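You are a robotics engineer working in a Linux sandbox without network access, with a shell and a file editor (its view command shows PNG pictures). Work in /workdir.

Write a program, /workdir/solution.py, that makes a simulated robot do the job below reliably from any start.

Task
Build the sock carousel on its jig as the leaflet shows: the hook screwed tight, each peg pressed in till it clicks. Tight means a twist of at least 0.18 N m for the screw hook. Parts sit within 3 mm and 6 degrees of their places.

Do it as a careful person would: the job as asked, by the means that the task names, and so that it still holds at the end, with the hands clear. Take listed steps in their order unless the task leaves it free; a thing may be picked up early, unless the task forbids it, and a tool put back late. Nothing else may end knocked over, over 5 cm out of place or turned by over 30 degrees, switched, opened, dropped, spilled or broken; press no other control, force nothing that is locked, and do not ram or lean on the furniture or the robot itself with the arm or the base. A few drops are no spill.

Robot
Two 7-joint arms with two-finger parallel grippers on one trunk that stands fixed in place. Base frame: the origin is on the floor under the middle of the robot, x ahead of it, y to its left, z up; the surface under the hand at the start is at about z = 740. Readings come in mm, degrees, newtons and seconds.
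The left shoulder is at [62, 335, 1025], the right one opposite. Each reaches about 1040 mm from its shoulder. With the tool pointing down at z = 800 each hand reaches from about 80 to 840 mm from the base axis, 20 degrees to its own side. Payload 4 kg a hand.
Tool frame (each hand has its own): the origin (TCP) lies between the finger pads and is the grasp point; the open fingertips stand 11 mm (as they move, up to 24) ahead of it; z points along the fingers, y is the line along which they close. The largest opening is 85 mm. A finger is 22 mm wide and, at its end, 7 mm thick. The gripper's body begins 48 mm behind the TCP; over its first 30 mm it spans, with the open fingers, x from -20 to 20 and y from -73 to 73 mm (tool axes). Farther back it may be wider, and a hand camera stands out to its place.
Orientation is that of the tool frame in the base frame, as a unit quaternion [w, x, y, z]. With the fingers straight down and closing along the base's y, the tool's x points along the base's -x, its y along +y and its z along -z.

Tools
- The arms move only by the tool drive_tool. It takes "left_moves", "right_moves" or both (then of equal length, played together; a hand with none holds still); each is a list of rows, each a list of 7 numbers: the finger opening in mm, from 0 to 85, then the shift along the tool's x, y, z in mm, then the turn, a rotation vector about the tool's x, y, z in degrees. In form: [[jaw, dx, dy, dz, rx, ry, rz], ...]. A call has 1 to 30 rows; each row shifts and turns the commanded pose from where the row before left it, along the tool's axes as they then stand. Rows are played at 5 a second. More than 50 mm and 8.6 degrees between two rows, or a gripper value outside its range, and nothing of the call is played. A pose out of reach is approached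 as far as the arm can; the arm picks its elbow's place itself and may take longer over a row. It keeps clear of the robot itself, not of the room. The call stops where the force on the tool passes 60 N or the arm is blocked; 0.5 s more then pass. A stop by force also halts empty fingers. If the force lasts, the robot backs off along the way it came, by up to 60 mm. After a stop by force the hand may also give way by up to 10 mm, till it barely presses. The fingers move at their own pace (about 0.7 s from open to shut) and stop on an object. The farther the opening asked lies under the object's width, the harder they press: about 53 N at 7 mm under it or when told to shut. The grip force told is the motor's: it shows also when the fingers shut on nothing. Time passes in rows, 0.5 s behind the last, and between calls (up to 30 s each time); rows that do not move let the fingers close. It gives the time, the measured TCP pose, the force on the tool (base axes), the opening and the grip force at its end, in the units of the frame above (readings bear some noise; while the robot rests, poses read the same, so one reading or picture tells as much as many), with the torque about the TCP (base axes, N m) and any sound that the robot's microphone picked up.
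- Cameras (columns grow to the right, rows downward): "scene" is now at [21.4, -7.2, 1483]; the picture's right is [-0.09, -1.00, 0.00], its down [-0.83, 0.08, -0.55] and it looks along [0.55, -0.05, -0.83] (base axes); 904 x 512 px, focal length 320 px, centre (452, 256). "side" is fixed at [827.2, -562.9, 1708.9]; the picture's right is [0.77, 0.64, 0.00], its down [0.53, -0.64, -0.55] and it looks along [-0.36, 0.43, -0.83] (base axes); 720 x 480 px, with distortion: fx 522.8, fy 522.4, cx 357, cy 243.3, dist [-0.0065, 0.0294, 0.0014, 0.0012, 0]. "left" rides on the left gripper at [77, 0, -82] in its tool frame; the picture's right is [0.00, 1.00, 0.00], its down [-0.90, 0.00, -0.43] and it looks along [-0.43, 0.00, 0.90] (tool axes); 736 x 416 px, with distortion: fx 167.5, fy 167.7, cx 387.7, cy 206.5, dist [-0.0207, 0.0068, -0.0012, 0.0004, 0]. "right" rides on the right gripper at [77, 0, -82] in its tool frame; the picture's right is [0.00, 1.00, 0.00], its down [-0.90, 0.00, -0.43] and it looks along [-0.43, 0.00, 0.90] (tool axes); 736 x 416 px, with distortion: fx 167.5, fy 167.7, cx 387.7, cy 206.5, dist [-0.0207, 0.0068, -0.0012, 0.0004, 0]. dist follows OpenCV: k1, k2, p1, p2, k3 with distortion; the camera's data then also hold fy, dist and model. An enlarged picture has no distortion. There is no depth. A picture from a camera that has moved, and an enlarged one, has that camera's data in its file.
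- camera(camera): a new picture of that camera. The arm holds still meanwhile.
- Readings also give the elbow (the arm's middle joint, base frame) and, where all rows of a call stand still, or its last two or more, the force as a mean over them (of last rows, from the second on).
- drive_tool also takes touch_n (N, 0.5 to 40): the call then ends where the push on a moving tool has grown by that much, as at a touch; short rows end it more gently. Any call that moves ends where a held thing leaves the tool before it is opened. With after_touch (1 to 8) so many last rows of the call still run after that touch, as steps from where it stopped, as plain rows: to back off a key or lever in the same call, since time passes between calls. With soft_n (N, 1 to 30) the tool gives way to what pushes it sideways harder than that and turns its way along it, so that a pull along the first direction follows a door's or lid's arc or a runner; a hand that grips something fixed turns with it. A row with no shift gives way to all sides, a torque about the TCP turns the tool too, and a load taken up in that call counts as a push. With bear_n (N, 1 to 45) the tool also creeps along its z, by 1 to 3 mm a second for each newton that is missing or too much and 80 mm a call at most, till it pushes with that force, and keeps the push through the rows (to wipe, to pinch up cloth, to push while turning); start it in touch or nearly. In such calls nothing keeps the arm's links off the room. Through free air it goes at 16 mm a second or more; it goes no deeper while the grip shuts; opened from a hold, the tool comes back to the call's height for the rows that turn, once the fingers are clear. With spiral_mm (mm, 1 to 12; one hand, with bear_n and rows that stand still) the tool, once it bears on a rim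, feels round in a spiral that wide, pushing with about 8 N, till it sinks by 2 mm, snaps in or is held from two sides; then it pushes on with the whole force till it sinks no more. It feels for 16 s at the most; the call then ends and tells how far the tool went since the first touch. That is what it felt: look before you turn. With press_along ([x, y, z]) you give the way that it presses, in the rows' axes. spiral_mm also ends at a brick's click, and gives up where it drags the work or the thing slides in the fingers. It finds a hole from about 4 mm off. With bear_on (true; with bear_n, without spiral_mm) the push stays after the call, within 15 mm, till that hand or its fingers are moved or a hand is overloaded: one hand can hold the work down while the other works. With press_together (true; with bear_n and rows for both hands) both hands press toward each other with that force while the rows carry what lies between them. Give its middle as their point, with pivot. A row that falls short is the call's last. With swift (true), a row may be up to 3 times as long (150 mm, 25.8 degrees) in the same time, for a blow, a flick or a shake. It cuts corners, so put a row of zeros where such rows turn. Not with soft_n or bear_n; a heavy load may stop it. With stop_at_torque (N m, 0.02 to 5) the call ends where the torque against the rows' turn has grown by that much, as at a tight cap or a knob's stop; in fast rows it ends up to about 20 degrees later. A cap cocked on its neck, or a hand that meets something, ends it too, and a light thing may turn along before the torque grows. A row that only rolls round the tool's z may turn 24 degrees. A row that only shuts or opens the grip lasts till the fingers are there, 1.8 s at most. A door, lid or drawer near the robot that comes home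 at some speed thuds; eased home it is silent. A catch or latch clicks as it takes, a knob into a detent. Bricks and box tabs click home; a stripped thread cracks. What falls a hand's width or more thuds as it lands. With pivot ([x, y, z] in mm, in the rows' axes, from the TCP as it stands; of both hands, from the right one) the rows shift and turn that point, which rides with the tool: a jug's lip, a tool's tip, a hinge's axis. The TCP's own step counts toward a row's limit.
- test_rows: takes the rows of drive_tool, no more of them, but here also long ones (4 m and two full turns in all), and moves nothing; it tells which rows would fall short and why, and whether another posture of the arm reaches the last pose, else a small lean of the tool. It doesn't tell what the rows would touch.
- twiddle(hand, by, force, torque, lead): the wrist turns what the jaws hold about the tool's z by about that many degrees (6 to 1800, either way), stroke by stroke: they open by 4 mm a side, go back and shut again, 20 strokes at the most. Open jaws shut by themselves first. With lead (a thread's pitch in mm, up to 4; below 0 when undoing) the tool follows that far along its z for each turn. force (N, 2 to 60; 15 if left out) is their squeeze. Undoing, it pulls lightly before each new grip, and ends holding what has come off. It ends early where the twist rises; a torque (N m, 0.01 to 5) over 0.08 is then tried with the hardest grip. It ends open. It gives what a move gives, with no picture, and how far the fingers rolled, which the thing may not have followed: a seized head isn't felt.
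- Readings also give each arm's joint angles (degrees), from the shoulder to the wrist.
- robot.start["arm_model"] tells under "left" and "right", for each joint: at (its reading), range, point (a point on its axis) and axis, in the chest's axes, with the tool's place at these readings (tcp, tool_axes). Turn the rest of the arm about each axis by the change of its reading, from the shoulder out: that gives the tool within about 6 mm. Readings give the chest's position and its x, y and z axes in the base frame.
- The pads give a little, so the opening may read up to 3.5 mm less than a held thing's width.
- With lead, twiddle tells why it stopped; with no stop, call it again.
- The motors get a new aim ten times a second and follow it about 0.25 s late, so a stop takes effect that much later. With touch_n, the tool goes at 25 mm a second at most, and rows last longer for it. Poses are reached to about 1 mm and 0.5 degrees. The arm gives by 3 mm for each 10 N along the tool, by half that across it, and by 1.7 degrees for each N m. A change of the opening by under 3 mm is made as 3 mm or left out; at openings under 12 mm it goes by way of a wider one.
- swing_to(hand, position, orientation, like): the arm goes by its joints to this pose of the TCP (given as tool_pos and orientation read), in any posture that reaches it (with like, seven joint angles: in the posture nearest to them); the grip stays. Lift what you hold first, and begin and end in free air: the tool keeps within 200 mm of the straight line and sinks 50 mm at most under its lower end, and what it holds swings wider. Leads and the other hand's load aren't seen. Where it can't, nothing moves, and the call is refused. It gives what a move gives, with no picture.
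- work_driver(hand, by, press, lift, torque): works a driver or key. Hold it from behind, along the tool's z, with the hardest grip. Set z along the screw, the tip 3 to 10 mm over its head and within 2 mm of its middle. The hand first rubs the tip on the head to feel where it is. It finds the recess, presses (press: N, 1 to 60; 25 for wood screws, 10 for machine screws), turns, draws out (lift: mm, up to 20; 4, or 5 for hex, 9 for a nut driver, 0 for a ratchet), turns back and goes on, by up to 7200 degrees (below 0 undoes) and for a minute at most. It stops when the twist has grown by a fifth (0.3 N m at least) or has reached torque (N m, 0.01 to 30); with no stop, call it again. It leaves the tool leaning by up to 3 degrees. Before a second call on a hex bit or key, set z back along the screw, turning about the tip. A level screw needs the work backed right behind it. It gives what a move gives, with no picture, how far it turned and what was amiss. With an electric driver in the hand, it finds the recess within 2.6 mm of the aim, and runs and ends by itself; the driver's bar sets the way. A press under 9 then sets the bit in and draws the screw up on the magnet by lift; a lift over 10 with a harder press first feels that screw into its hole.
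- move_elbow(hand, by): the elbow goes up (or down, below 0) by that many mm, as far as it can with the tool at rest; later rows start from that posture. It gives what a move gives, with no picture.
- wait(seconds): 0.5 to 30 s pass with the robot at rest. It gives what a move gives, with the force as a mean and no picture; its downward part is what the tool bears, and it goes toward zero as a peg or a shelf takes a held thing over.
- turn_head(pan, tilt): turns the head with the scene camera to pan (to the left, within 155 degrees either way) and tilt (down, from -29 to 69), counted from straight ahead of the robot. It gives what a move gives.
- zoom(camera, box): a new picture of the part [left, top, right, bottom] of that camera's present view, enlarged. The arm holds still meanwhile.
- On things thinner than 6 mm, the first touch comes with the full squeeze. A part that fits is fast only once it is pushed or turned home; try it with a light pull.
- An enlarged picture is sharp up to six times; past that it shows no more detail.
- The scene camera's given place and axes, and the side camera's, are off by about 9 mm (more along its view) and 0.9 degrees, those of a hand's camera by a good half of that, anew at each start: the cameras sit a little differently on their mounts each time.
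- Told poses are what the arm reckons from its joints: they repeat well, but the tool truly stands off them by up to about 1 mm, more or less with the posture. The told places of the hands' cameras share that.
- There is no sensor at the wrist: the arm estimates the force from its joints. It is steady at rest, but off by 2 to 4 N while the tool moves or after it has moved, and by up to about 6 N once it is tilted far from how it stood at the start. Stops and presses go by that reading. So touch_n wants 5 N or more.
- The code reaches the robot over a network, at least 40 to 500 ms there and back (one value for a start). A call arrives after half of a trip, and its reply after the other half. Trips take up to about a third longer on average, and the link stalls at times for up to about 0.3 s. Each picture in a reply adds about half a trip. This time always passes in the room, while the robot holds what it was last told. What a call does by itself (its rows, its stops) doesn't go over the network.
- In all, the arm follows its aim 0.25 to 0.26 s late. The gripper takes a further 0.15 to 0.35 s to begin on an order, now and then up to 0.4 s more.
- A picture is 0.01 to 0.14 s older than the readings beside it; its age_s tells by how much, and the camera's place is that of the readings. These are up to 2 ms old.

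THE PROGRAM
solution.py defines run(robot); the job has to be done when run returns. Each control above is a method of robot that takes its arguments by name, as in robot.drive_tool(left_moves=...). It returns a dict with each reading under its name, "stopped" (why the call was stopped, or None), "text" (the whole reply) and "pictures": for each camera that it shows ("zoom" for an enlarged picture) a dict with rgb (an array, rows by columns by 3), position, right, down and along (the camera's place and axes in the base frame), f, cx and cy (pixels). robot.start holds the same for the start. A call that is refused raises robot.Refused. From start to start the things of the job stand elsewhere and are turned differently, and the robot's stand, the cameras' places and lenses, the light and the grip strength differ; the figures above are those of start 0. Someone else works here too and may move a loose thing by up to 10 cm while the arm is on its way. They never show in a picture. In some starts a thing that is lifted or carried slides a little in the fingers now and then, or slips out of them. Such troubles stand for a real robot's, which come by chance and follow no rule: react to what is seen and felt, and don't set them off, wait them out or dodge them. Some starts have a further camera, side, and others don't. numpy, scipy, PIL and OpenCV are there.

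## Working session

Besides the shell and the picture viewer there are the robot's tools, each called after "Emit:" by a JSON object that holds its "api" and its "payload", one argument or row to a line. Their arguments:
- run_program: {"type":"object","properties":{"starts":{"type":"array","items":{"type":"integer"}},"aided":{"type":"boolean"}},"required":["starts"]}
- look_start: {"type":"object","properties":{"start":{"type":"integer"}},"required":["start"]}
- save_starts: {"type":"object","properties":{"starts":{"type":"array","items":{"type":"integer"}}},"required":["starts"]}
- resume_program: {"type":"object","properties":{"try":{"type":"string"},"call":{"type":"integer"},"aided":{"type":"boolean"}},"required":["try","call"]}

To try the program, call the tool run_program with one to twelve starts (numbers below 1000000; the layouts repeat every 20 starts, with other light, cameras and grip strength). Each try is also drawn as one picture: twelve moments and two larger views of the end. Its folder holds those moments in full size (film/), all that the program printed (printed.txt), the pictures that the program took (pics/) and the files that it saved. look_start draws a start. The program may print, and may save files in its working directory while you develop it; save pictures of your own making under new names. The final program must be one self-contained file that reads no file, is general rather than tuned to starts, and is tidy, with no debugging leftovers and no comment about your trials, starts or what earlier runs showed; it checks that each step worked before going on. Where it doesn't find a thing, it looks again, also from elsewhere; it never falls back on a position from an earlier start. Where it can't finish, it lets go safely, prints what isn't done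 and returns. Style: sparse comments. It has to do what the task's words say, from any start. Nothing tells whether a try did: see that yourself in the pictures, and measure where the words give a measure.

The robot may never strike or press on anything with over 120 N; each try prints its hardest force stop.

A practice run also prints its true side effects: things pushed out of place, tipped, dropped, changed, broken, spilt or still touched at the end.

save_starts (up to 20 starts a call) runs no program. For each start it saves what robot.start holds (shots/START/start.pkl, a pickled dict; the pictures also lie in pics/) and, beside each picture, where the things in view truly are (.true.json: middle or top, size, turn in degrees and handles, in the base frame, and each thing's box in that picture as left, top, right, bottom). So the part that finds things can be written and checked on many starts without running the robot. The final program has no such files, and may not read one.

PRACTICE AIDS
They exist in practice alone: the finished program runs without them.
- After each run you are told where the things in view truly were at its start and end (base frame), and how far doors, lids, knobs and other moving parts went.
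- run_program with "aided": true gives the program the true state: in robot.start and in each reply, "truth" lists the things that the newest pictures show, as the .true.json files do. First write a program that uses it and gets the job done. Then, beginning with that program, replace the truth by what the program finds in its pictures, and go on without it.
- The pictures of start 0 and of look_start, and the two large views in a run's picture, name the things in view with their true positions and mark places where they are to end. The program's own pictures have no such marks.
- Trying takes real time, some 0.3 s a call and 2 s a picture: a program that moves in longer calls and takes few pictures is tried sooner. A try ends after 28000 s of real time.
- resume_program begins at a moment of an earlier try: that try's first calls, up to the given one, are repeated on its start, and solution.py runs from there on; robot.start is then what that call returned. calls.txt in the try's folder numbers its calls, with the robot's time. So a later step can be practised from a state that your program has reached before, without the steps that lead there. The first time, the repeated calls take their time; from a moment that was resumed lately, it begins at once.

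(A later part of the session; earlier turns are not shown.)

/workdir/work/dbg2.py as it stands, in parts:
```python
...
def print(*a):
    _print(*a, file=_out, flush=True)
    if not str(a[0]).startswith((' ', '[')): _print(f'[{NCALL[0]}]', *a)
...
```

Emit:
{"api": "run_program", "payload": {
  "starts": [16,19,21,23,32,40,42,44,46,47,48,49],
  "aided": true
}}

```text
start 16: the program ran to its end; ended at 1159 s after 767 calls; force stops 1, the hardest at 60 N; side effects: none; picture: runs/034_start16/film.png
truly, at the start (base frame, mm): carousel hub middle [396.0, -234.0, 763.0], turned -166.0 degrees; carousel arm middle [395.0, 343.0, 746.0], turned -80.0 degrees; carousel arm middle [499.0, 366.0, 746.0], turned -81.0 degrees; carousel arm middle [603.0, 220.0, 746.0], turned 138.0 degrees; carousel arm middle [614.0, 417.0, 746.0], turned 51.0 degrees; hub cover middle [710.0, 82.0, 745.0], turned -124.0 degrees; red hanging peg middle [485.0, -227.0, 787.0], turned -88.0 degrees; yellow hanging peg middle [546.0, -275.0, 787.0], turned -88.0 degrees; red hanging peg middle [548.0, -325.0, 787.0], turned -88.0 degrees; yellow hanging peg middle [489.0, -377.0, 787.0], turned -88.0 degrees; red hanging peg middle [486.0, -277.0, 787.0], turned -88.0 degrees; yellow hanging peg middle [545.0, -225.0, 787.0], turned -88.0 degrees; red hanging peg middle [488.0, -327.0, 787.0], turned -88.0 degrees; yellow hanging peg middle [549.0, -375.0, 787.0], turned -88.0 degrees; screw hook middle [717.0, -113.0, 751.0], turned -55.0 degrees; peg rest middle [517.0, -301.0, 775.0], turned -88.0 degrees
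truly, at the end (base frame, mm): carousel hub middle [513.0, 50.0, 833.0], turned 132.0 degrees; carousel arm middle [453.0, -10.0, 828.0], turned -134.0 degrees; carousel arm middle [574.0, -11.0, 828.0], turned -44.0 degrees; carousel arm middle [453.0, 111.0, 828.0], turned 135.0 degrees; carousel arm middle [575.0, 111.0, 828.0], turned 45.0 degrees; hub cover middle [514.0, 50.0, 839.0], turned -119.0 degrees; red hanging peg middle [450.0, -13.0, 811.0], turned 45.0 degrees; yellow hanging peg middle [413.0, 150.0, 811.0], turned 135.0 degrees; red hanging peg middle [577.0, 114.0, 811.0], turned 46.0 degrees; yellow hanging peg middle [615.0, -50.0, 811.0], turned -43.0 degrees; red hanging peg middle [450.0, 114.0, 811.0], turned -44.0 degrees; yellow hanging peg middle [414.0, -50.0, 811.0], turned 47.0 degrees; red hanging peg middle [577.0, -14.0, 811.0], turned -44.0 degrees; yellow hanging peg middle [614.0, 151.0, 811.0], turned 47.0 degrees; screw hook middle [513.0, 51.0, 885.0], turned 142.0 degrees; peg rest middle [517.0, -301.0, 775.0], turned -88.0 degrees
[291] Trying again: the hand was stopped while it turned the hook.
[757] The carousel is built.
[767] real 2067s robot 1159.4 calls 767 views 145

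start 19: the program ran to its end; ended at 1105 s after 764 calls; force stops 0; side effects: none; picture: runs/034_start19/film.png
truly, at the start (base frame, mm): carousel hub middle [621.0, -234.0, 763.0], turned 16.0 degrees; carousel arm middle [484.0, 346.0, 746.0], turned -99.0 degrees; carousel arm middle [611.0, 376.0, 746.0], turned 4.0 degrees; carousel arm middle [620.0, -19.0, 746.0], turned 79.0 degrees; carousel arm middle [665.0, 233.0, 746.0], turned -177.0 degrees; hub cover middle [357.0, -180.0, 745.0], turned -92.0 degrees; red hanging peg middle [437.0, -291.0, 787.0], turned -76.0 degrees; yellow hanging peg middle [507.0, -325.0, 787.0], turned -76.0 degrees; red hanging peg middle [519.0, -374.0, 787.0], turned -76.0 degrees; yellow hanging peg middle [473.0, -437.0, 787.0], turned -76.0 degrees; red hanging peg middle [449.0, -340.0, 787.0], turned -76.0 degrees; yellow hanging peg middle [495.0, -277.0, 787.0], turned -76.0 degrees; red hanging peg middle [461.0, -388.0, 787.0], turned -76.0 degrees; yellow hanging peg middle [531.0, -423.0, 787.0], turned -76.0 degrees; screw hook middle [572.0, -143.0, 751.0], turned 77.0 degrees; peg rest middle [484.0, -357.0, 775.0], turned -76.0 degrees
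truly, at the end (base frame, mm): carousel hub middle [463.0, 0.0, 833.0], turned 45.0 degrees; carousel arm middle [403.0, 61.0, 828.0], turned 135.0 degrees; carousel arm middle [403.0, -61.0, 828.0], turned -135.0 degrees; carousel arm middle [525.0, -61.0, 828.0], turned -44.0 degrees; carousel arm middle [524.0, 61.0, 828.0], turned 45.0 degrees; hub cover middle [463.0, -1.0, 839.0], turned 109.0 degrees; red hanging peg middle [400.0, -64.0, 811.0], turned 45.0 degrees; yellow hanging peg middle [363.0, 101.0, 811.0], turned -43.0 degrees; red hanging peg middle [527.0, 64.0, 811.0], turned 45.0 degrees; yellow hanging peg middle [565.0, -100.0, 811.0], turned -43.0 degrees; red hanging peg middle [400.0, 64.0, 811.0], turned -43.0 degrees; yellow hanging peg middle [364.0, -101.0, 811.0], turned 48.0 degrees; red hanging peg middle [528.0, -64.0, 811.0], turned -42.0 degrees; yellow hanging peg middle [563.0, 100.0, 811.0], turned 45.0 degrees; screw hook middle [463.0, 0.0, 885.0], turned -131.0 degrees; peg rest middle [484.0, -357.0, 775.0], turned -76.0 degrees
[69] Trying again: the hub isn't where it was.
[263] Trying again: the hands can't meet to pass the hook.
[754] The carousel is built.
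[764] real 2013s robot 1104.8 calls 764 views 137

start 21: the program ran to its end; ended at 1531 s after 956 calls; force stops 0; side effects: none; picture: runs/034_start21/film.png
truly, at the start (base frame, mm): carousel hub middle [640.0, -13.0, 763.0], turned 86.0 degrees; carousel arm middle [455.0, 357.0, 746.0], turned -172.0 degrees; carousel arm middle [314.0, 304.0, 746.0], turned 90.0 degrees; carousel arm middle [447.0, 215.0, 746.0], turned -120.0 degrees; carousel arm middle [573.0, 226.0, 746.0], turned 41.0 degrees; hub cover middle [710.0, -257.0, 745.0], turned -79.0 degrees; red hanging peg middle [471.0, -215.0, 787.0], turned -80.0 degrees; yellow hanging peg middle [539.0, -253.0, 787.0], turned -80.0 degrees; red hanging peg middle [548.0, -303.0, 787.0], turned -80.0 degrees; yellow hanging peg middle [498.0, -363.0, 787.0], turned -80.0 degrees; red hanging peg middle [480.0, -264.0, 787.0], turned -80.0 degrees; yellow hanging peg middle [530.0, -204.0, 787.0], turned -80.0 degrees; red hanging peg middle [489.0, -313.0, 787.0], turned -80.0 degrees; yellow hanging peg middle [557.0, -352.0, 787.0], turned -80.0 degrees; screw hook middle [445.0, -485.0, 751.0], turned -96.0 degrees; peg rest middle [514.0, -283.0, 775.0], turned -80.0 degrees
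truly, at the end (base frame, mm): carousel hub middle [413.0, 0.0, 833.0], turned 138.0 degrees; carousel arm middle [353.0, -60.0, 828.0], turned -136.0 degrees; carousel arm middle [353.0, 61.0, 828.0], turned 134.0 degrees; carousel arm middle [474.0, -60.0, 828.0], turned -45.0 degrees; carousel arm middle [474.0, 61.0, 828.0], turned 44.0 degrees; hub cover middle [414.0, 1.0, 839.0], turned -110.0 degrees; red hanging peg middle [350.0, -63.0, 811.0], turned 44.0 degrees; yellow hanging peg middle [313.0, 101.0, 811.0], turned 136.0 degrees; red hanging peg middle [477.0, 64.0, 811.0], turned 44.0 degrees; yellow hanging peg middle [513.0, -100.0, 811.0], turned -44.0 degrees; red hanging peg middle [350.0, 64.0, 811.0], turned 137.0 degrees; yellow hanging peg middle [313.0, -99.0, 811.0], turned 47.0 degrees; red hanging peg middle [476.0, -63.0, 811.0], turned -43.0 degrees; yellow hanging peg middle [514.0, 100.0, 811.0], turned 45.0 degrees; screw hook middle [413.0, 0.0, 885.0], turned -133.0 degrees; peg rest middle [514.0, -283.0, 775.0], turned -80.0 degrees
[449] SABOTAGE red peg row 3/19 from [ 470.4 -216.   925.3]
[451] Trying again: the red peg has slipped in or out of the right hand.
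[500] Trying again: the red peg isn't where it was.
[577] SABOTAGE red peg row 1/11 from [ 447.3 -184.1  985.6]
[579] Trying again: the red peg has slipped in or out of the right hand.
[658] SABOTAGE red peg row 2/10 from [ 428.5 -159.2  912.9]
[660] Trying again: the red peg has slipped in or out of the left hand.
[946] The carousel is built.
[956] real 2542s robot 1530.7 calls 956 views 198

start 23: the program ran to its end; ended at 2212 s after 1255 calls; force stops 0; side effects: none; picture: runs/034_start23/film.png
truly, at the start (base frame, mm): carousel hub middle [340.0, -133.0, 763.0], turned -144.0 degrees; carousel arm middle [366.0, 289.0, 746.0], turned 60.0 degrees; carousel arm middle [266.0, 203.0, 746.0], turned 77.0 degrees; carousel arm middle [461.0, 362.0, 746.0], turned -88.0 degrees; carousel arm middle [578.0, 284.0, 746.0], turned -59.0 degrees; hub cover middle [369.0, -414.0, 745.0], turned -161.0 degrees; red hanging peg middle [437.0, -152.0, 787.0], turned -89.0 degrees; yellow hanging peg middle [498.0, -201.0, 787.0], turned -89.0 degrees; red hanging peg middle [499.0, -251.0, 787.0], turned -89.0 degrees; yellow hanging peg middle [440.0, -302.0, 787.0], turned -89.0 degrees; red hanging peg middle [438.0, -202.0, 787.0], turned -89.0 degrees; yellow hanging peg middle [497.0, -151.0, 787.0], turned -89.0 degrees; red hanging peg middle [439.0, -252.0, 787.0], turned -89.0 degrees; yellow hanging peg middle [500.0, -301.0, 787.0], turned -89.0 degrees; screw hook middle [612.0, -135.0, 751.0], turned -21.0 degrees; peg rest middle [468.0, -227.0, 775.0], turned -89.0 degrees
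truly, at the end (base frame, mm): carousel hub middle [413.0, 50.0, 833.0], turned 42.0 degrees; carousel arm middle [352.0, 111.0, 828.0], turned 136.0 degrees; carousel arm middle [474.0, -11.0, 828.0], turned -44.0 degrees; carousel arm middle [353.0, -10.0, 828.0], turned -134.0 degrees; carousel arm middle [475.0, 111.0, 828.0], turned 46.0 degrees; hub cover middle [413.0, 51.0, 839.0], turned -149.0 degrees; red hanging peg middle [350.0, -13.0, 811.0], turned -132.0 degrees; yellow hanging peg middle [314.0, -50.0, 811.0], turned 49.0 degrees; red hanging peg middle [477.0, 114.0, 811.0], turned 48.0 degrees; yellow hanging peg middle [515.0, -50.0, 811.0], turned -42.0 degrees; red hanging peg middle [477.0, -14.0, 811.0], turned -42.0 degrees; yellow hanging peg middle [514.0, 151.0, 811.0], turned 49.0 degrees; red hanging peg middle [350.0, 114.0, 811.0], turned 133.0 degrees; yellow hanging peg middle [312.0, 150.0, 811.0], turned -44.0 degrees; screw hook middle [413.0, 51.0, 885.0], turned 67.0 degrees; peg rest middle [468.0, -227.0, 775.0], turned -89.0 degrees
[64] Trying again: the left camera doesn't show the jig clearly.
[127] Trying again: the left camera doesn't show the jig clearly.
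[190] Trying again: the left camera doesn't show the jig clearly.
[368] SABOTAGE cover row 9/15 from [ 371.9 -413.4  823.8]
[370] Trying again: the cover has slipped in or out of the right hand.
[464] SABOTAGE hook row 3/4 from [ 622.9 -104.8  767.7]
[466] Trying again: the hook has slipped in or out of the right hand.
[716] SABOTAGE red peg row 4/12 from [ 439.2 -252.4  925.5]
[718] Trying again: the red peg has slipped in or out of the right hand.
[797] Trying again: the red peg may have tipped over.
[881] Trying again: the left hand can't take the red peg.
[885] Trying again: the red peg has slipped in or out of the right hand.
[1245] The carousel is built.
[1255] real 3146s robot 2212.0 calls 1255 views 276

start 32: the program ran to its end; ended at 2255 s after 1423 calls; force stops 0; side effects: none; picture: runs/034_start32/film.png
truly, at the start (base frame, mm): carousel hub middle [586.0, 169.0, 763.0], turned -162.0 degrees; carousel arm middle [314.0, 302.0, 746.0], turned -3.0 degrees; carousel arm middle [448.0, 416.0, 746.0], turned 56.0 degrees; carousel arm middle [290.0, 462.0, 746.0], turned 85.0 degrees; carousel arm middle [438.0, 517.0, 746.0], turned 1.0 degrees; hub cover middle [316.0, -355.0, 745.0], turned 146.0 degrees; red hanging peg middle [343.0, -79.0, 787.0], turned -97.0 degrees; yellow hanging peg middle [397.0, -136.0, 787.0], turned -97.0 degrees; red hanging peg middle [391.0, -185.0, 787.0], turned -97.0 degrees; yellow hanging peg middle [325.0, -228.0, 787.0], turned -97.0 degrees; red hanging peg middle [337.0, -128.0, 787.0], turned -97.0 degrees; yellow hanging peg middle [403.0, -86.0, 787.0], turned -97.0 degrees; red hanging peg middle [331.0, -178.0, 787.0], turned -97.0 degrees; yellow hanging peg middle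 [385.0, -235.0, 787.0], turned -97.0 degrees; screw hook middle [507.0, -58.0, 751.0], turned -139.0 degrees; peg rest middle [364.0, -157.0, 775.0], turned -97.0 degrees
truly, at the end (base frame, mm): carousel hub middle [413.0, 150.0, 833.0], turned -48.0 degrees; carousel arm middle [474.0, 89.0, 828.0], turned -44.0 degrees; carousel arm middle [353.0, 212.0, 828.0], turned 135.0 degrees; carousel arm middle [353.0, 90.0, 828.0], turned -134.0 degrees; carousel arm middle [475.0, 211.0, 828.0], turned 45.0 degrees; hub cover middle [413.0, 149.0, 839.0], turned -138.0 degrees; red hanging peg middle [350.0, 87.0, 811.0], turned 46.0 degrees; yellow hanging peg middle [515.0, 50.0, 811.0], turned -44.0 degrees; red hanging peg middle [478.0, 214.0, 811.0], turned 46.0 degrees; yellow hanging peg middle [514.0, 251.0, 811.0], turned 46.0 degrees; red hanging peg middle [350.0, 214.0, 811.0], turned 136.0 degrees; yellow hanging peg middle [314.0, 50.0, 811.0], turned -134.0 degrees; red hanging peg middle [477.0, 86.0, 811.0], turned 135.0 degrees; yellow hanging peg middle [313.0, 251.0, 811.0], turned -44.0 degrees; screw hook middle [413.0, 151.0, 885.0], turned 73.0 degrees; peg rest middle [364.0, -157.0, 775.0], turned -97.0 degrees
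[95] SABOTAGE arm row 4/6 from [443.6 408.3 827.5]
[97] Trying again: the arm has slipped in or out of the left hand.
[167] Trying again: the arm isn't where it was.
[237] Trying again: the arm isn't where it was.
[375] Trying again: the arm doesn't go in.
[474] Trying again: the arm doesn't go in.
[570] Trying again: the left hand can't take the arm.
[959] SABOTAGE red peg row 4/8 from [ 331.  -176.9  923.8]
[961] Trying again: the red peg has slipped in or out of the left hand.
[1034] Trying again: the fingers didn't shut squarely on the red peg.
[1189] SABOTAGE yellow peg row 5/6 from [ 324.  -227.7  838. ]
[1191] Trying again: the yellow peg has slipped in or out of the left hand.
[1413] The carousel is built.
[1423] real 3385s robot 2255.0 calls 1423 views 310

start 40: the program ran to its end; ended at 2705 s after 1799 calls; force stops 0; side effects: none; picture: runs/034_start40/film.png
truly, at the start (base frame, mm): carousel hub middle [621.0, -120.0, 763.0], turned 48.0 degrees; carousel arm middle [403.0, 220.0, 746.0], turned 57.0 degrees; carousel arm middle [657.0, 194.0, 746.0], turned -67.0 degrees; carousel arm middle [517.0, 270.0, 746.0], turned -108.0 degrees; carousel arm middle [725.0, 437.0, 746.0], turned -78.0 degrees; hub cover middle [487.0, -458.0, 745.0], turned 24.0 degrees; red hanging peg middle [410.0, -183.0, 787.0], turned -87.0 degrees; yellow hanging peg middle [473.0, -229.0, 787.0], turned -87.0 degrees; red hanging peg middle [475.0, -279.0, 787.0], turned -87.0 degrees; yellow hanging peg middle [419.0, -333.0, 787.0], turned -87.0 degrees; red hanging peg middle [413.0, -233.0, 787.0], turned -87.0 degrees; yellow hanging peg middle [470.0, -179.0, 787.0], turned -87.0 degrees; red hanging peg middle [416.0, -283.0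, 787.0], turned -87.0 degrees; yellow hanging peg middle [478.0, -329.0, 787.0], turned -87.0 degrees; screw hook middle [581.0, -246.0, 751.0], turned 168.0 degrees; peg rest middle [444.0, -256.0, 775.0], turned -87.0 degrees
truly, at the end (base frame, mm): carousel hub middle [513.0, 50.0, 833.0], turned -131.0 degrees; carousel arm middle [575.0, -10.0, 828.0], turned -45.0 degrees; carousel arm middle [452.0, -11.0, 828.0], turned -136.0 degrees; carousel arm middle [574.0, 111.0, 828.0], turned 44.0 degrees; carousel arm middle [452.0, 111.0, 828.0], turned 134.0 degrees; hub cover middle [512.0, 50.0, 839.0], turned -129.0 degrees; red hanging peg middle [564.0, -11.0, 758.0], turned -20.0 degrees; yellow hanging peg middle [473.0, -229.0, 787.0], turned -87.0 degrees; red hanging peg middle [577.0, 114.0, 811.0], turned 43.0 degrees; yellow hanging peg middle [419.0, -333.0, 787.0], turned -87.0 degrees; red hanging peg middle [449.0, 113.0, 811.0], turned -47.0 degrees; yellow hanging peg middle [470.0, -179.0, 787.0], turned -87.0 degrees; red hanging peg middle [577.0, -13.0, 811.0], turned 136.0 degrees; yellow hanging peg middle [478.0, -329.0, 787.0], turned -87.0 degrees; screw hook middle [513.0, 50.0, 885.0], turned -127.0 degrees; peg rest middle [444.0, -256.0, 775.0], turned -87.0 degrees
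[310] SABOTAGE red peg row 10/24 from [ 409.8 -182.4  924.5]
[312] Trying again: the red peg has slipped in or out of the left hand.
[429] SABOTAGE red peg row 16/29 from [ 415.3 -283.6  924.2]
[431] Trying again: the red peg has slipped in or out of the right hand.
[532] SABOTAGE red peg row 2/14 from [ 508.5 -123.6  913.6]
[534] Trying again: the red peg has slipped in or out of the left hand.
[772] Trying again: no red peg is seen where a hand can get at it.
[876] Trying again: no red peg is seen where a hand can get at it.
[941] Trying again: no red peg is seen where a hand can get at it.
[1080] Trying again: no red peg is seen where a hand can get at it.
[1145] Trying again: no red peg is seen where a hand can get at it.
[1210] Trying again: no red peg is seen where a hand can get at it.
[1275] Trying again: no red peg is seen where a hand can get at it.
[1377] Trying again: no red peg is seen where a hand can get at it.
[1440] Trying again: no red peg is seen where a hand can get at it.
[1542] Trying again: no red peg is seen where a hand can get at it.
[1605] Trying again: no red peg is seen where a hand can get at it.
[1668] Trying again: no red peg is seen where a hand can get at it.
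[1731] Trying again: no red peg is seen where a hand can get at it.
[1794] Trying again: no red peg is seen where a hand can get at it.
[1794] Stopped: one step failed again and again. Not done: red peg, yellow peg, yellow peg, yellow peg, yellow peg
[1799] real 3563s robot 2705.0 calls 1799 views 471

start 42: the program ran to its end; ended at 1313 s after 813 calls; force stops 0; side effects: none; picture: runs/034_start42/film.png
truly, at the start (base frame, mm): carousel hub middle [494.0, -275.0, 763.0], turned -48.0 degrees; carousel arm middle [226.0, 167.0, 746.0], turned -113.0 degrees; carousel arm middle [574.0, 167.0, 746.0], turned -112.0 degrees; carousel arm middle [385.0, 333.0, 746.0], turned -64.0 degrees; carousel arm middle [399.0, 134.0, 746.0], turned -3.0 degrees; hub cover middle [243.0, -345.0, 745.0], turned -142.0 degrees; red hanging peg middle [334.0, -297.0, 787.0], turned -85.0 degrees; yellow hanging peg middle [397.0, -342.0, 787.0], turned -85.0 degrees; red hanging peg middle [401.0, -392.0, 787.0], turned -85.0 degrees; yellow hanging peg middle [345.0, -447.0, 787.0], turned -85.0 degrees; red hanging peg middle [338.0, -347.0, 787.0], turned -85.0 degrees; yellow hanging peg middle [393.0, -293.0, 787.0], turned -85.0 degrees; red hanging peg middle [341.0, -397.0, 787.0], turned -85.0 degrees; yellow hanging peg middle [405.0, -442.0, 787.0], turned -85.0 degrees; screw hook middle [539.0, -449.0, 751.0], turned -11.0 degrees; peg rest middle [369.0, -370.0, 775.0], turned -85.0 degrees
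truly, at the end (base frame, mm): carousel hub middle [355.0, -42.0, 837.0], turned -45.0 degrees; carousel arm middle [299.0, -107.0, 831.0], turned -130.0 degrees; carousel arm middle [296.0, 18.0, 829.0], turned 135.0 degrees; carousel arm middle [421.0, 14.0, 831.0], turned 40.0 degrees; carousel arm middle [489.0, -30.0, 757.0], turned 22.0 degrees; hub cover middle [322.0, -5.0, 757.0], turned 84.0 degrees; red hanging peg middle [334.0, -297.0, 787.0], turned -85.0 degrees; yellow hanging peg middle [397.0, -342.0, 787.0], turned -85.0 degrees; red hanging peg middle [401.0, -392.0, 787.0], turned -85.0 degrees; yellow hanging peg middle [345.0, -447.0, 787.0], turned -85.0 degrees; red hanging peg middle [338.0, -347.0, 787.0], turned -85.0 degrees; yellow hanging peg middle [393.0, -293.0, 787.0], turned -85.0 degrees; red hanging peg middle [341.0, -397.0, 787.0], turned -85.0 degrees; yellow hanging peg middle [405.0, -442.0, 787.0], turned -85.0 degrees; screw hook middle [369.0, 177.0, 781.0], turned 60.0 degrees; peg rest middle [369.0, -370.0, 775.0], turned -85.0 degrees
[236] Trying again: the hook has slipped in or out of the left hand.
[291] SABOTAGE hook row 2/25 from [ 396.5 -184.3  842.2]
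[293] Trying again: the hook has slipped in or out of the left hand.
[382] Trying again: the place for the hook doesn't look as it should.
[429] Trying again: the place for the hook doesn't look as it should.
[475] Trying again: the place for the hook doesn't look as it should.
[521] Trying again: the place for the hook doesn't look as it should.
[567] Trying again: the place for the hook doesn't look as it should.
[613] Trying again: the place for the hook doesn't look as it should.
[659] Trying again: the place for the hook doesn't look as it should.
[705] Trying again: the place for the hook doesn't look as it should.
[751] Trying again: the place for the hook doesn't look as it should.
[797] Trying again: the place for the hook doesn't look as it should.
[797] Stopped: one step failed again and again. Not done: hook, red peg, red peg, red peg, red peg, yellow peg, yellow peg, yellow peg, yellow peg
[807] Clearing up: the hook may have tipped over.
[813] real 1917s robot 1312.4 calls 813 views 221

start 44: the program ran to its end; ended at 2450 s after 1522 calls; force stops 0; side effects: none; picture: runs/034_start44/film.png
truly, at the start (base frame, mm): carousel hub middle [589.0, -112.0, 763.0], turned 114.0 degrees; carousel arm middle [493.0, 245.0, 746.0], turned -80.0 degrees; carousel arm middle [620.0, 342.0, 746.0], turned 63.0 degrees; carousel arm middle [580.0, 109.0, 746.0], turned -59.0 degrees; carousel arm middle [345.0, 232.0, 746.0], turned 63.0 degrees; hub cover middle [279.0, -395.0, 745.0], turned -84.0 degrees; red hanging peg middle [401.0, -182.0, 787.0], turned -102.0 degrees; yellow hanging peg middle [449.0, -244.0, 787.0], turned -102.0 degrees; red hanging peg middle [439.0, -292.0, 787.0], turned -102.0 degrees; yellow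 hanging peg middle [369.0, -328.0, 787.0], turned -102.0 degrees; red hanging peg middle [391.0, -231.0, 787.0], turned -102.0 degrees; yellow hanging peg middle [460.0, -195.0, 787.0], turned -102.0 degrees; red hanging peg middle [380.0, -280.0, 787.0], turned -102.0 degrees; yellow hanging peg middle [428.0, -341.0, 787.0], turned -102.0 degrees; screw hook middle [528.0, -490.0, 751.0], turned 178.0 degrees; peg rest middle [415.0, -262.0, 775.0], turned -102.0 degrees
truly, at the end (base frame, mm): carousel hub middle [413.0, 0.0, 833.0], turned 134.0 degrees; carousel arm middle [474.0, 60.0, 828.0], turned 45.0 degrees; carousel arm middle [474.0, -61.0, 828.0], turned -45.0 degrees; carousel arm middle [352.0, -61.0, 828.0], turned -135.0 degrees; carousel arm middle [354.0, 61.0, 828.0], turned 135.0 degrees; hub cover middle [413.0, 0.0, 839.0], turned -84.0 degrees; red hanging peg middle [351.0, 63.0, 811.0], turned -44.0 degrees; yellow hanging peg middle [449.0, -243.0, 787.0], turned -102.0 degrees; red hanging peg middle [476.0, -64.0, 811.0], turned -44.0 degrees; yellow hanging peg middle [369.0, -328.0, 787.0], turned -102.0 degrees; red hanging peg middle [477.0, 63.0, 811.0], turned -133.0 degrees; yellow hanging peg middle [460.0, -195.0, 787.0], turned -102.0 degrees; red hanging peg middle [370.0, -134.0, 753.0], turned -177.0 degrees; yellow hanging peg middle [428.0, -341.0, 787.0], turned -102.0 degrees; screw hook middle [413.0, 0.0, 885.0], turned 178.0 degrees; peg rest middle [414.0, -262.0, 775.0], turned -102.0 degrees
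[117] Trying again: the arm has slipped in or out of the left hand.
[183] Trying again: the right hand can't take the arm.
[231] Trying again: the hands can't meet to pass the arm.
[318] Trying again: the left hand can't get there that way.
[668] SABOTAGE red peg row 2/6 from [ 379.  -280.3  924.6]
[670] Trying again: the red peg has slipped in or out of the right hand.
[737] Trying again: no red peg is seen where a hand can get at it.
[802] Trying again: no red peg is seen where a hand can get at it.
[867] Trying again: no red peg is seen where a hand can get at it.
[932] Trying again: no red peg is seen where a hand can get at it.
[997] Trying again: no red peg is seen where a hand can get at it.
[1062] Trying again: no red peg is seen where a hand can get at it.
[1127] Trying again: no red peg is seen where a hand can get at it.
[1192] Trying again: no red peg is seen where a hand can get at it.
[1257] Trying again: no red peg is seen where a hand can get at it.
[1322] Trying again: no red peg is seen where a hand can get at it.
[1387] Trying again: no red peg is seen where a hand can get at it.
[1452] Trying again: no red peg is seen where a hand can get at it.
[1517] Trying again: no red peg is seen where a hand can get at it.
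[1517] Stopped: one step failed again and again. Not done: red peg, yellow peg, yellow peg, yellow peg, yellow peg
[1522] real 3402s robot 2450.2 calls 1522 views 351

start 46: the program ran to its end; ended at 1556 s after 818 calls; force stops 0; side effects: none; picture: runs/034_start46/film.png
truly, at the start (base frame, mm): carousel hub middle [598.0, -140.0, 763.0], turned -175.0 degrees; carousel arm middle [400.0, 325.0, 746.0], turned 84.0 degrees; carousel arm middle [669.0, 205.0, 746.0], turned 163.0 degrees; carousel arm middle [491.0, 337.0, 746.0], turned 96.0 degrees; carousel arm middle [593.0, 470.0, 746.0], turned -123.0 degrees; hub cover middle [681.0, -300.0, 745.0], turned 121.0 degrees; red hanging peg middle [464.0, -165.0, 787.0], turned -92.0 degrees; yellow hanging peg middle [523.0, -217.0, 787.0], turned -92.0 degrees; red hanging peg middle [521.0, -267.0, 787.0], turned -92.0 degrees; yellow hanging peg middle [459.0, -315.0, 787.0], turned -92.0 degrees; red hanging peg middle [463.0, -215.0, 787.0], turned -92.0 degrees; yellow hanging peg middle [524.0, -167.0, 787.0], turned -92.0 degrees; red hanging peg middle [461.0, -265.0, 787.0], turned -92.0 degrees; yellow hanging peg middle [519.0, -317.0, 787.0], turned -92.0 degrees; screw hook middle [389.0, -256.0, 751.0], turned 3.0 degrees; peg rest middle [492.0, -241.0, 775.0], turned -92.0 degrees
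truly, at the end (base frame, mm): carousel hub middle [513.0, 50.0, 833.0], turned 134.0 degrees; carousel arm middle [574.0, -11.0, 828.0], turned -44.0 degrees; carousel arm middle [453.0, -10.0, 828.0], turned -134.0 degrees; carousel arm middle [574.0, 111.0, 828.0], turned 45.0 degrees; carousel arm middle [453.0, 111.0, 828.0], turned 135.0 degrees; hub cover middle [514.0, 51.0, 839.0], turned -154.0 degrees; red hanging peg middle [577.0, 114.0, 811.0], turned 45.0 degrees; yellow hanging peg middle [414.0, -50.0, 811.0], turned 45.0 degrees; red hanging peg middle [577.0, -13.0, 811.0], turned -46.0 degrees; yellow hanging peg middle [413.0, 150.0, 811.0], turned -46.0 degrees; red hanging peg middle [450.0, -13.0, 811.0], turned 44.0 degrees; yellow hanging peg middle [614.0, 150.0, 811.0], turned 45.0 degrees; red hanging peg middle [450.0, 114.0, 811.0], turned -44.0 degrees; yellow hanging peg middle [614.0, -50.0, 811.0], turned -48.0 degrees; screw hook middle [513.0, 51.0, 885.0], turned 99.0 degrees; peg rest middle [492.0, -241.0, 775.0], turned -92.0 degrees
[99] SABOTAGE arm row 2/4 from [491.7 328.9 767.6]
[101] Trying again: the arm has slipped in or out of the left hand.
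[260] SABOTAGE hook row 2/4 from [ 382.  -228.3  782.6]
[262] Trying again: the hook has slipped in or out of the left hand.
[571] SABOTAGE yellow peg row 4/6 from [ 523.7 -164.2  839.2]
[573] Trying again: the yellow peg has slipped in or out of the left hand.
[808] The carousel is built.
[818] real 2563s robot 1556.1 calls 818 views 162

start 47: the program ran to its end; ended at 2278 s after 1370 calls; force stops 0; side effects: none; picture: runs/034_start47/film.png
truly, at the start (base frame, mm): carousel hub middle [554.0, -89.0, 763.0], turned -72.0 degrees; carousel arm middle [290.0, 349.0, 746.0], turned 93.0 degrees; carousel arm middle [367.0, 482.0, 746.0], turned 111.0 degrees; carousel arm middle [443.0, 328.0, 746.0], turned 100.0 degrees; carousel arm middle [565.0, 215.0, 746.0], turned -77.0 degrees; hub cover middle [531.0, -217.0, 745.0], turned 103.0 degrees; red hanging peg middle [362.0, -176.0, 787.0], turned -95.0 degrees; yellow hanging peg middle [418.0, -230.0, 787.0], turned -95.0 degrees; red hanging peg middle [413.0, -280.0, 787.0], turned -95.0 degrees; yellow hanging peg middle [349.0, -325.0, 787.0], turned -95.0 degrees; red hanging peg middle [358.0, -225.0, 787.0], turned -95.0 degrees; yellow hanging peg middle [422.0, -181.0, 787.0], turned -95.0 degrees; red hanging peg middle [354.0, -275.0, 787.0], turned -95.0 degrees; yellow hanging peg middle [409.0, -330.0, 787.0], turned -95.0 degrees; screw hook middle [211.0, -164.0, 751.0], turned 152.0 degrees; peg rest middle [386.0, -253.0, 775.0], turned -95.0 degrees
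truly, at the end (base frame, mm): 
[139] Trying again: the arm has slipped in or out of the left hand.
[235] SABOTAGE cover row 7/12 from [ 532.4 -218.   821.6]
[237] Trying again: the cover has slipped in or out of the right hand.
[330] Trying again: the cover didn't come out.
[423] Trying again: the cover didn't come out.
[509] Trying again: no cover is seen where a hand can get at it.
[594] Trying again: no cover is seen where a hand can get at it.
[680] Trying again: no cover is seen where a hand can get at it.
[768] Trying again: no cover is seen where a hand can get at it.
[853] Trying again: no cover is seen where a hand can get at it.
[939] Trying again: no cover is seen where a hand can get at it.
[1024] Trying again: no cover is seen where a hand can get at it.
[1109] Trying again: no cover is seen where a hand can get at it.
[1195] Trying again: no cover is seen where a hand can get at it.
[1280] Trying again: no cover is seen where a hand can get at it.
[1365] Trying again: no cover is seen where a hand can get at it.
[1365] Stopped: one step failed again and again. Not done: cover, hook, red peg, red peg, red peg, red peg, yellow peg, yellow peg, yellow peg, yellow peg
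[1370] real 2757s robot 2278.4 calls 1370 views 377

start 48: the program ran to its end; ended at 1231 s after 739 calls; force stops 0; side effects: none; picture: runs/034_start48/film.png
truly, at the start (base frame, mm): carousel hub middle [589.0, -136.0, 763.0], turned 53.0 degrees; carousel arm middle [349.0, 164.0, 746.0], turned -168.0 degrees; carousel arm middle [602.0, 40.0, 746.0], turned 79.0 degrees; carousel arm middle [324.0, 316.0, 746.0], turned -125.0 degrees; carousel arm middle [498.0, 259.0, 746.0], turned 29.0 degrees; hub cover middle [582.0, -291.0, 745.0], turned 172.0 degrees; red hanging peg middle [361.0, -237.0, 787.0], turned -115.0 degrees; yellow hanging peg middle [394.0, -307.0, 787.0], turned -115.0 degrees; red hanging peg middle [373.0, -353.0, 787.0], turned -115.0 degrees; yellow hanging peg middle [298.0, -373.0, 787.0], turned -115.0 degrees; red hanging peg middle [340.0, -282.0, 787.0], turned -115.0 degrees; yellow hanging peg middle [415.0, -262.0, 787.0], turned -115.0 degrees; red hanging peg middle [319.0, -327.0, 787.0], turned -115.0 degrees; yellow hanging peg middle [352.0, -398.0, 787.0], turned -115.0 degrees; screw hook middle [565.0, -404.0, 751.0], turned -62.0 degrees; peg rest middle [357.0, -317.0, 775.0], turned -115.0 degrees
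truly, at the end (base frame, mm): carousel hub middle [413.0, 1.0, 833.0], turned -135.0 degrees; carousel arm middle [353.0, -60.0, 828.0], turned -135.0 degrees; carousel arm middle [474.0, -60.0, 828.0], turned -45.0 degrees; carousel arm middle [353.0, 61.0, 828.0], turned 135.0 degrees; carousel arm middle [474.0, 61.0, 828.0], turned 45.0 degrees; hub cover middle [413.0, 1.0, 839.0], turned -103.0 degrees; red hanging peg middle [361.0, -237.0, 787.0], turned -115.0 degrees; yellow hanging peg middle [394.0, -308.0, 787.0], turned -115.0 degrees; red hanging peg middle [373.0, -353.0, 787.0], turned -115.0 degrees; yellow hanging peg middle [298.0, -373.0, 787.0], turned -115.0 degrees; red hanging peg middle [340.0, -282.0, 787.0], turned -115.0 degrees; yellow hanging peg middle [415.0, -262.0, 787.0], turned -115.0 degrees; red hanging peg middle [319.0, -328.0, 787.0], turned -115.0 degrees; yellow hanging peg middle [352.0, -398.0, 787.0], turned -115.0 degrees; screw hook middle [409.0, -207.0, 760.0], turned -90.0 degrees; peg rest middle [357.0, -318.0, 775.0], turned -115.0 degrees
[215] SABOTAGE hook row 2/16 from [ 401.1 -221.   910.3]
[217] Trying again: the hook has slipped in or out of the left hand.
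[288] SABOTAGE hook row 4/18 from [ 400.9 -120.1  906. ]
[290] Trying again: the hook has slipped in or out of the left hand.
[345] SABOTAGE hook row 2/19 from [ 403.2 -176.   841.2]
[347] Trying again: the hook has slipped in or out of the left hand.
[390] Trying again: no hook is seen where a hand can get at it.
[435] Trying again: no hook is seen where a hand can get at it.
[478] Trying again: no hook is seen where a hand can get at it.
[520] Trying again: no hook is seen where a hand can get at it.
[562] Trying again: no hook is seen where a hand can get at it.
[604] Trying again: no hook is seen where a hand can get at it.
[646] Trying again: no hook is seen where a hand can get at it.
[688] Trying again: no hook is seen where a hand can get at it.
[733] Trying again: the hook isn't where it was.
[733] Stopped: one step failed again and again. Not done: hook, red peg, red peg, red peg, red peg, yellow peg, yellow peg, yellow peg, yellow peg
[739] real 1392s robot 1230.9 calls 739 views 192

start 49: the program ran to its end; ended at 2497 s after 1588 calls; force stops 1, the hardest at 60 N; side effects: pc peg red3 on the floor; picture: runs/034_start49/film.png
truly, at the start (base frame, mm): carousel hub middle [413.0, -471.0, 763.0], turned -44.0 degrees; carousel arm middle [422.0, 275.0, 746.0], turned -103.0 degrees; carousel arm middle [504.0, 422.0, 746.0], turned 111.0 degrees; carousel arm middle [342.0, 331.0, 746.0], turned 101.0 degrees; carousel arm middle [626.0, 271.0, 746.0], turned 70.0 degrees; hub cover middle [663.0, -71.0, 745.0], turned -139.0 degrees; red hanging peg middle [349.0, -148.0, 787.0], turned -75.0 degrees; yellow hanging peg middle [419.0, -182.0, 787.0], turned -75.0 degrees; red hanging peg middle [432.0, -230.0,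 787.0], turned -75.0 degrees; yellow hanging peg middle [386.0, -293.0, 787.0], turned -75.0 degrees; red hanging peg middle [361.0, -197.0, 787.0], turned -75.0 degrees; yellow hanging peg middle [407.0, -133.0, 787.0], turned -75.0 degrees; red hanging peg middle [374.0, -245.0, 787.0], turned -75.0 degrees; yellow hanging peg middle [444.0, -278.0, 787.0], turned -75.0 degrees; screw hook middle [578.0, -208.0, 751.0], turned 57.0 degrees; peg rest middle [396.0, -213.0, 775.0], turned -75.0 degrees
truly, at the end (base frame, mm): carousel hub middle [463.0, 50.0, 833.0], turned 44.0 degrees; carousel arm middle [402.0, -10.0, 828.0], turned -135.0 degrees; carousel arm middle [403.0, 112.0, 828.0], turned 135.0 degrees; carousel arm middle [525.0, 111.0, 828.0], turned 45.0 degrees; carousel arm middle [524.0, -11.0, 828.0], turned -45.0 degrees; hub cover middle [464.0, 51.0, 839.0], turned -53.0 degrees; red hanging peg middle [400.0, 114.0, 811.0], turned 137.0 degrees; yellow hanging peg middle [419.0, -182.0, 787.0], turned -75.0 degrees; red hanging peg middle [527.0, -14.0, 811.0], turned -44.0 degrees; yellow hanging peg middle [386.0, -293.0, 787.0], turned -75.0 degrees; red hanging peg middle [528.0, 114.0, 811.0], turned 48.0 degrees; yellow hanging peg middle [407.0, -133.0, 787.0], turned -75.0 degrees; red hanging peg middle [389.0, 146.0, 6.0], turned -64.0 degrees; yellow hanging peg middle [444.0, -278.0, 787.0], turned -75.0 degrees; screw hook middle [463.0, 50.0, 885.0], turned -141.0 degrees; peg rest middle [396.0, -213.0, 775.0], turned -75.0 degrees
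[329] Trying again: the hand was stopped while it turned the hook.
[563] SABOTAGE red peg row 11/18 from [ 373.6 -245.6  924.4]
[565] Trying again: the red peg has slipped in or out of the right hand.
[639] SABOTAGE red peg row 3/30 from [311.3 -44.5 895.8]
[641] Trying again: the red peg has slipped in or out of the right hand.
[758] Trying again: no red peg is seen where a hand can get at it.
[829] Trying again: no red peg is seen where a hand can get at it.
[900] Trying again: no red peg is seen where a hand can get at it.
[971] Trying again: no red peg is seen where a hand can get at it.
[1042] Trying again: no red peg is seen where a hand can get at it.
[1113] Trying again: no red peg is seen where a hand can get at it.
[1184] Trying again: no red peg is seen where a hand can get at it.
[1255] Trying again: no red peg is seen where a hand can get at it.
[1371] Trying again: no red peg is seen where a hand can get at it.
[1442] Trying again: no red peg is seen where a hand can get at it.
[1513] Trying again: no red peg is seen where a hand can get at it.
[1584] Trying again: no red peg is seen where a hand can get at it.
[1584] Stopped: one step failed again and again. Not done: red peg, yellow peg, yellow peg, yellow peg, yellow peg
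[1588] real 3358s robot 2497.1 calls 1588 views 381
```

```bash
cd /workdir; grep -B26 -A3 "stopped while it turned" runs/034_start16/trace.txt | cut -c1-210; echo ======; grep -B14 -A3 "stopped while it turned" runs/034_start49/trace.txt | cut -c1-210; echo =====; head -24 runs/034_start23/trace.txt | cut -c1-200
```

```text
      [223] t313.6 left [511.8  47.9 922. ] F[1.6, 0.2, 1.4] gap 6 heard None  touch
    miss [-0.33  0.24 12.72] F [1.6 0.2 1.4] posture [573.  65. 118.]
[223] t313.6 screw left hook#6 
      twist 213 [512.1  48.8 917. ] F[0.3 3.3 6.7] Tz 0.09 j7 59.9 gap 6.3 elbow [398.0, 335.0, 1276.1]
      twist 180 [513.1  50.1 913.4] F[3.9 2.3 1.4] Tz 0.14 j7 109.0 gap 6.9 elbow [243.0, 144.0, 1355.0]
      twist 180 [513.   49.8 912.8] F[ 4.9  0.4 -0.1] Tz 0.09 j7 117.0 gap 6.9 elbow [227.1, 107.1, 1340.0]
      twist 180 [513.3  50.  912.4] F[2.5 2.4 2.2] Tz 0.0 j7 121.2 gap 6.9 elbow [218.9, 85.3, 1328.1]
      twist 180 [513.5  50.1 911.4] F[ 3.1  2.1 -0.5] Tz 0.15 j7 122.4 gap 6.9 elbow [218.1, 80.0, 1323.9]
      twist 180 [512.8  49.5 910.3] F[3.7 2.1 0.4] Tz 0.23 j7 123.4 gap 6.9 elbow [214.1, 74.1, 1321.1]
      twist 180 [513.1  50.  910. ] F[4.4 3.  0.3] Tz 0.07 j7 124.7 gap 6.9 elbow [213.1, 67.0, 1316.0]
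      twist 180 [512.9  50.4 909.7] F[3.4 1.9 1.1] Tz 0.11 j7 126.6 gap 6.9 elbow [211.1, 60.9, 1311.0]
      twist 180 [512.9  50.1 908.9] F[3.3 1.7 1.1] Tz 0.17 j7 127.7 gap 6.9 elbow [209.3, 54.1, 1305.1]
      twist 180 [513.3  50.3 908.3] F[4.6 1.3 1.2] Tz 0.26 j7 128.6 gap 6.9 elbow [208.1, 48.2, 1300.2]
      twist 180 [513.4  50.3 907.3] F[2.1 5.1 1. ] Tz 0.24 j7 129.9 gap 6.9 elbow [206.1, 40.0, 1292.0]
      twist 180 [513.2  50.2 907. ] F[ 4.3  2.5 -0.5] Tz 0.26 j7 131.1 gap 6.9 elbow [205.2, 34.0, 1286.1]
      [273] t452.2 left [511.6  49.9 906.9] F[3.1, 0.8, 0.7] gap 7 heard None  torque
      twist 180 [511.6  49.9 906.9] F[3.1 0.8 0.7] Tz -0.09 j7 28.3 gap 6.9 elbow [205.3, -16.2, 1216.2]
      twist 4 [512.1  49.4 906.9] F[ 3.1 -2.5  0. ] Tz 0.21 j7 -43.0 gap 6.9 elbow [213.1, -35.0, 1168.9]
      twist 40 [511.6  49.9 906.7] F[-2.4 -0.5 15.5] Tz 0.21 j7 -12.0 gap 6.9 elbow [203.9, 12.9, 1262.2]
      twist 4 [511.7  49.9 906.7] F[-1.5 -0.6 17.3] Tz 0.1 j7 -8.4 gap 6.9 elbow [203.8, 16.0, 1265.1]
      twist 4 [511.8  49.7 906.7] F[-1.1 -0.8 16.6] Tz 0.01 j7 -4.8 gap 6.9 elbow [204.1, 18.0, 1268.0]
      twist 4 [511.9  49.8 906.6] F[-3.1 -0.8 17.4] Tz 0.27 j7 -1.3 gap 6.9 elbow [205.1, 21.0, 1271.0]
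      twist 4 [511.9  49.8 906.6] F[-2.1  0.5 16. ] Tz 0.32 j7 2.3 gap 6.9 elbow [205.1, 24.1, 1275.0]
      twist 4 [512.   49.7 906.6] F[-2.  -0.5 16.3] Tz 0.32 j7 6.1 gap 6.9 elbow [205.1, 23.0, 1274.0]
      [289] t468.9 left [509.8  50.1 906.3] F[0.4, 0.3, 1.5] gap 7 heard None  stopped in row 1 (left hand): the force on the tool passed its limit at 60 N (the readings are from after the stop); the commanded 
      twist 4 [509.8  50.1 906.3] F[0.4 0.3 1.5] Tz -0.03 j7 7.7 gap 6.9 elbow [209.8, 26.1, 1275.2]
Trying again: the hand was stopped while it turned the hook.
[298] t483.4 survey 
[312] t499.1 review 
    DDDDDD.........
======
      twist 4 [462.3  50.6 903.3] F[-2.3  0.9 17.8] Tz 0.0 j7 21.2 gap 6.9 elbow [164.1, 44.1, 1316.0]
      twist 4 [462.3  50.7 903.3] F[-2.1 -0.2 17.2] Tz -0.12 j7 24.8 gap 6.9 elbow [165.0, 48.0, 1318.9]
      twist 4 [462.4  50.7 903.2] F[-0.8  0.4 19.3] Tz -0.03 j7 28.3 gap 6.9 elbow [166.0, 48.0, 1319.0]
      twist 4 [462.3  50.5 903.2] F[-2.6  1.  16.9] Tz 0.13 j7 31.8 gap 6.9 elbow [166.1, 52.1, 1321.9]
      twist 4 [462.3  50.7 903.2] F[-1.5  0.6 18.9] Tz 0.24 j7 35.1 gap 6.9 elbow [167.1, 56.1, 1324.9]
      twist 95 [462.1  50.4 903.3] F[ 0.6 -0.7  0.3] Tz 0.03 j7 116.8 gap 6.9 elbow [194.2, 121.0, 1365.0]
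      twist 180 [462.6  50.8 902.1] F[ 4.2 -0.9  1.5] Tz 0.26 j7 126.2 gap 7.1 elbow [175.0, 77.1, 1340.9]
      [318] t510.1 left [462.   50.1 902.2] F[0.2, -0.1, 0.3] gap 7 heard None  torque
      twist 180 [462.   50.1 902.2] F[ 0.2 -0.1  0.3] Tz -0.17 j7 -24.5 gap 6.9 elbow [157.2, -31.1, 1218.9]
      twist 180 [462.4  50.4 902.5] F[-0.5 -1.8  2.1] Tz 0.03 j7 80.3 gap 62.1 elbow [321.9, 293.0, 1352.0]
      twist 4 [462.2  49.7 902.4] F[ 0.7 -1.1  0.3] Tz 0.07 j7 38.3 gap 7.1 elbow [227.2, 172.8, 1378.1]
      twist 40 [462.5  49.7 902.1] F[-3.3  1.7 17.9] Tz 0.21 j7 62.0 gap 6.9 elbow [269.8, 235.1, 1377.0]
      [327] t523.7 left [462.2  49.8 902.1] F[-0.2, 0.1, 0.9] gap 7 heard None  stopped in row 1 (left hand): the force on the tool passed its limit at 60 N (the readings are from after the stop); the commanded
      twist 4 [462.2  49.8 902.1] F[-0.2  0.1  0.9] Tz 0.14 j7 63.9 gap 7.1 elbow [271.1, 237.9, 1376.8]
Trying again: the hand was stopped while it turned the hook.
[336] t540.3 survey 
[350] t557.4 review 
    DDDDDD.........
=====
[6] t16.0 survey 
[20] t36.6 calibrate right
   mount [-0.83  1.45  4.68] rv[ 0.15 -0.15 -0.56] jig [11.2   8.08 -1.31] rv[0.   0.   0.06]
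[41] t65.4 calibrate left
Trying again: the left camera doesn't show the jig clearly.
[69] t114.4 survey 
[83] t133.0 calibrate right
   mount [-0.99  1.6   4.49] rv[ 0.14 -0.13 -0.59] jig [11.58  8.12 -1.16] rv[-0.03 -0.01  0.07]
[104] t161.8 calibrate left
Trying again: the left camera doesn't show the jig clearly.
[132] t209.9 survey 
[146] t227.8 calibrate right
   mount [-0.99  1.55  4.59] rv[ 0.14 -0.12 -0.59] jig [11.39  8.04 -1.24] rv[-0.05 -0.    0.1 ]
[167] t256.8 calibrate left
Trying again: the left camera doesn't show the jig clearly.
[195] t306.5 survey 
[209] t325.9 calibrate right
   mount [-1.16  1.59  4.61] rv[ 0.15 -0.09 -0.62] jig [11.52  8.14 -1.31] rv[-0.04 -0.01  0.16]
[230] t354.6 calibrate left
   mount [ -0.1   -6.67 -12.88] rv[ 0.38  0.27 -0.12] jig [11.01  8.11  0.94] rv[ 0.2  -0.21  0.16]
    [('arm', 460, 362, 740, 0), ('hook', 626, -96, 754, 96), ('arm', 364, 290, 740, 0), ('arm', 577, 285, 740, 0), ('cover', 368, -414, 740, 0), ('arm', 263, 204, 740, 0), ('hub', 339, -133, 740, 0)] 
[253] t389.9 grasp 
    v72 sight [0.96 0.96 0.  ] rv[0.   0.   0.17] 0.91 x 0.95
    v72 sight [1.26 0.53 0.  ] rv[0.   0.   0.55] 0.50 x 0.65
```

```bash
cd /workdir; ls runs/034_start16; grep -E "^ *(28[7-9]|290)\b" runs/034_start16/calls.txt | cut -c1-600; grep -h "   mount" runs/03[1-4]*/trace.txt | python -c "
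import sys,re,numpy as np
A=np.array([[float(x) for x in re.findall(r'-?\d+\.\d*',l)] for l in sys.stdin]); np.set_printoptions(precision=2,suppress=True,linewidth=200)
print(len(A),A.std(0),np.abs(A).max(0))"
```

```text
calls.txt
film
film.png
log2.pkl
pics
printed.txt
solution.py
trace.txt
287 466.9 s drive_tool
288 467.9 s drive_tool
289 468.9 s drive_tool
290 470.3 s drive_tool
91 [2.68 3.03 6.3  0.28 0.31 0.36 4.63 4.97 0.87 0.09 0.09 0.35] [ 6.1   8.62 14.53  0.74  0.7   0.91 11.58 11.37  2.45  0.3   0.26  0.91]
```

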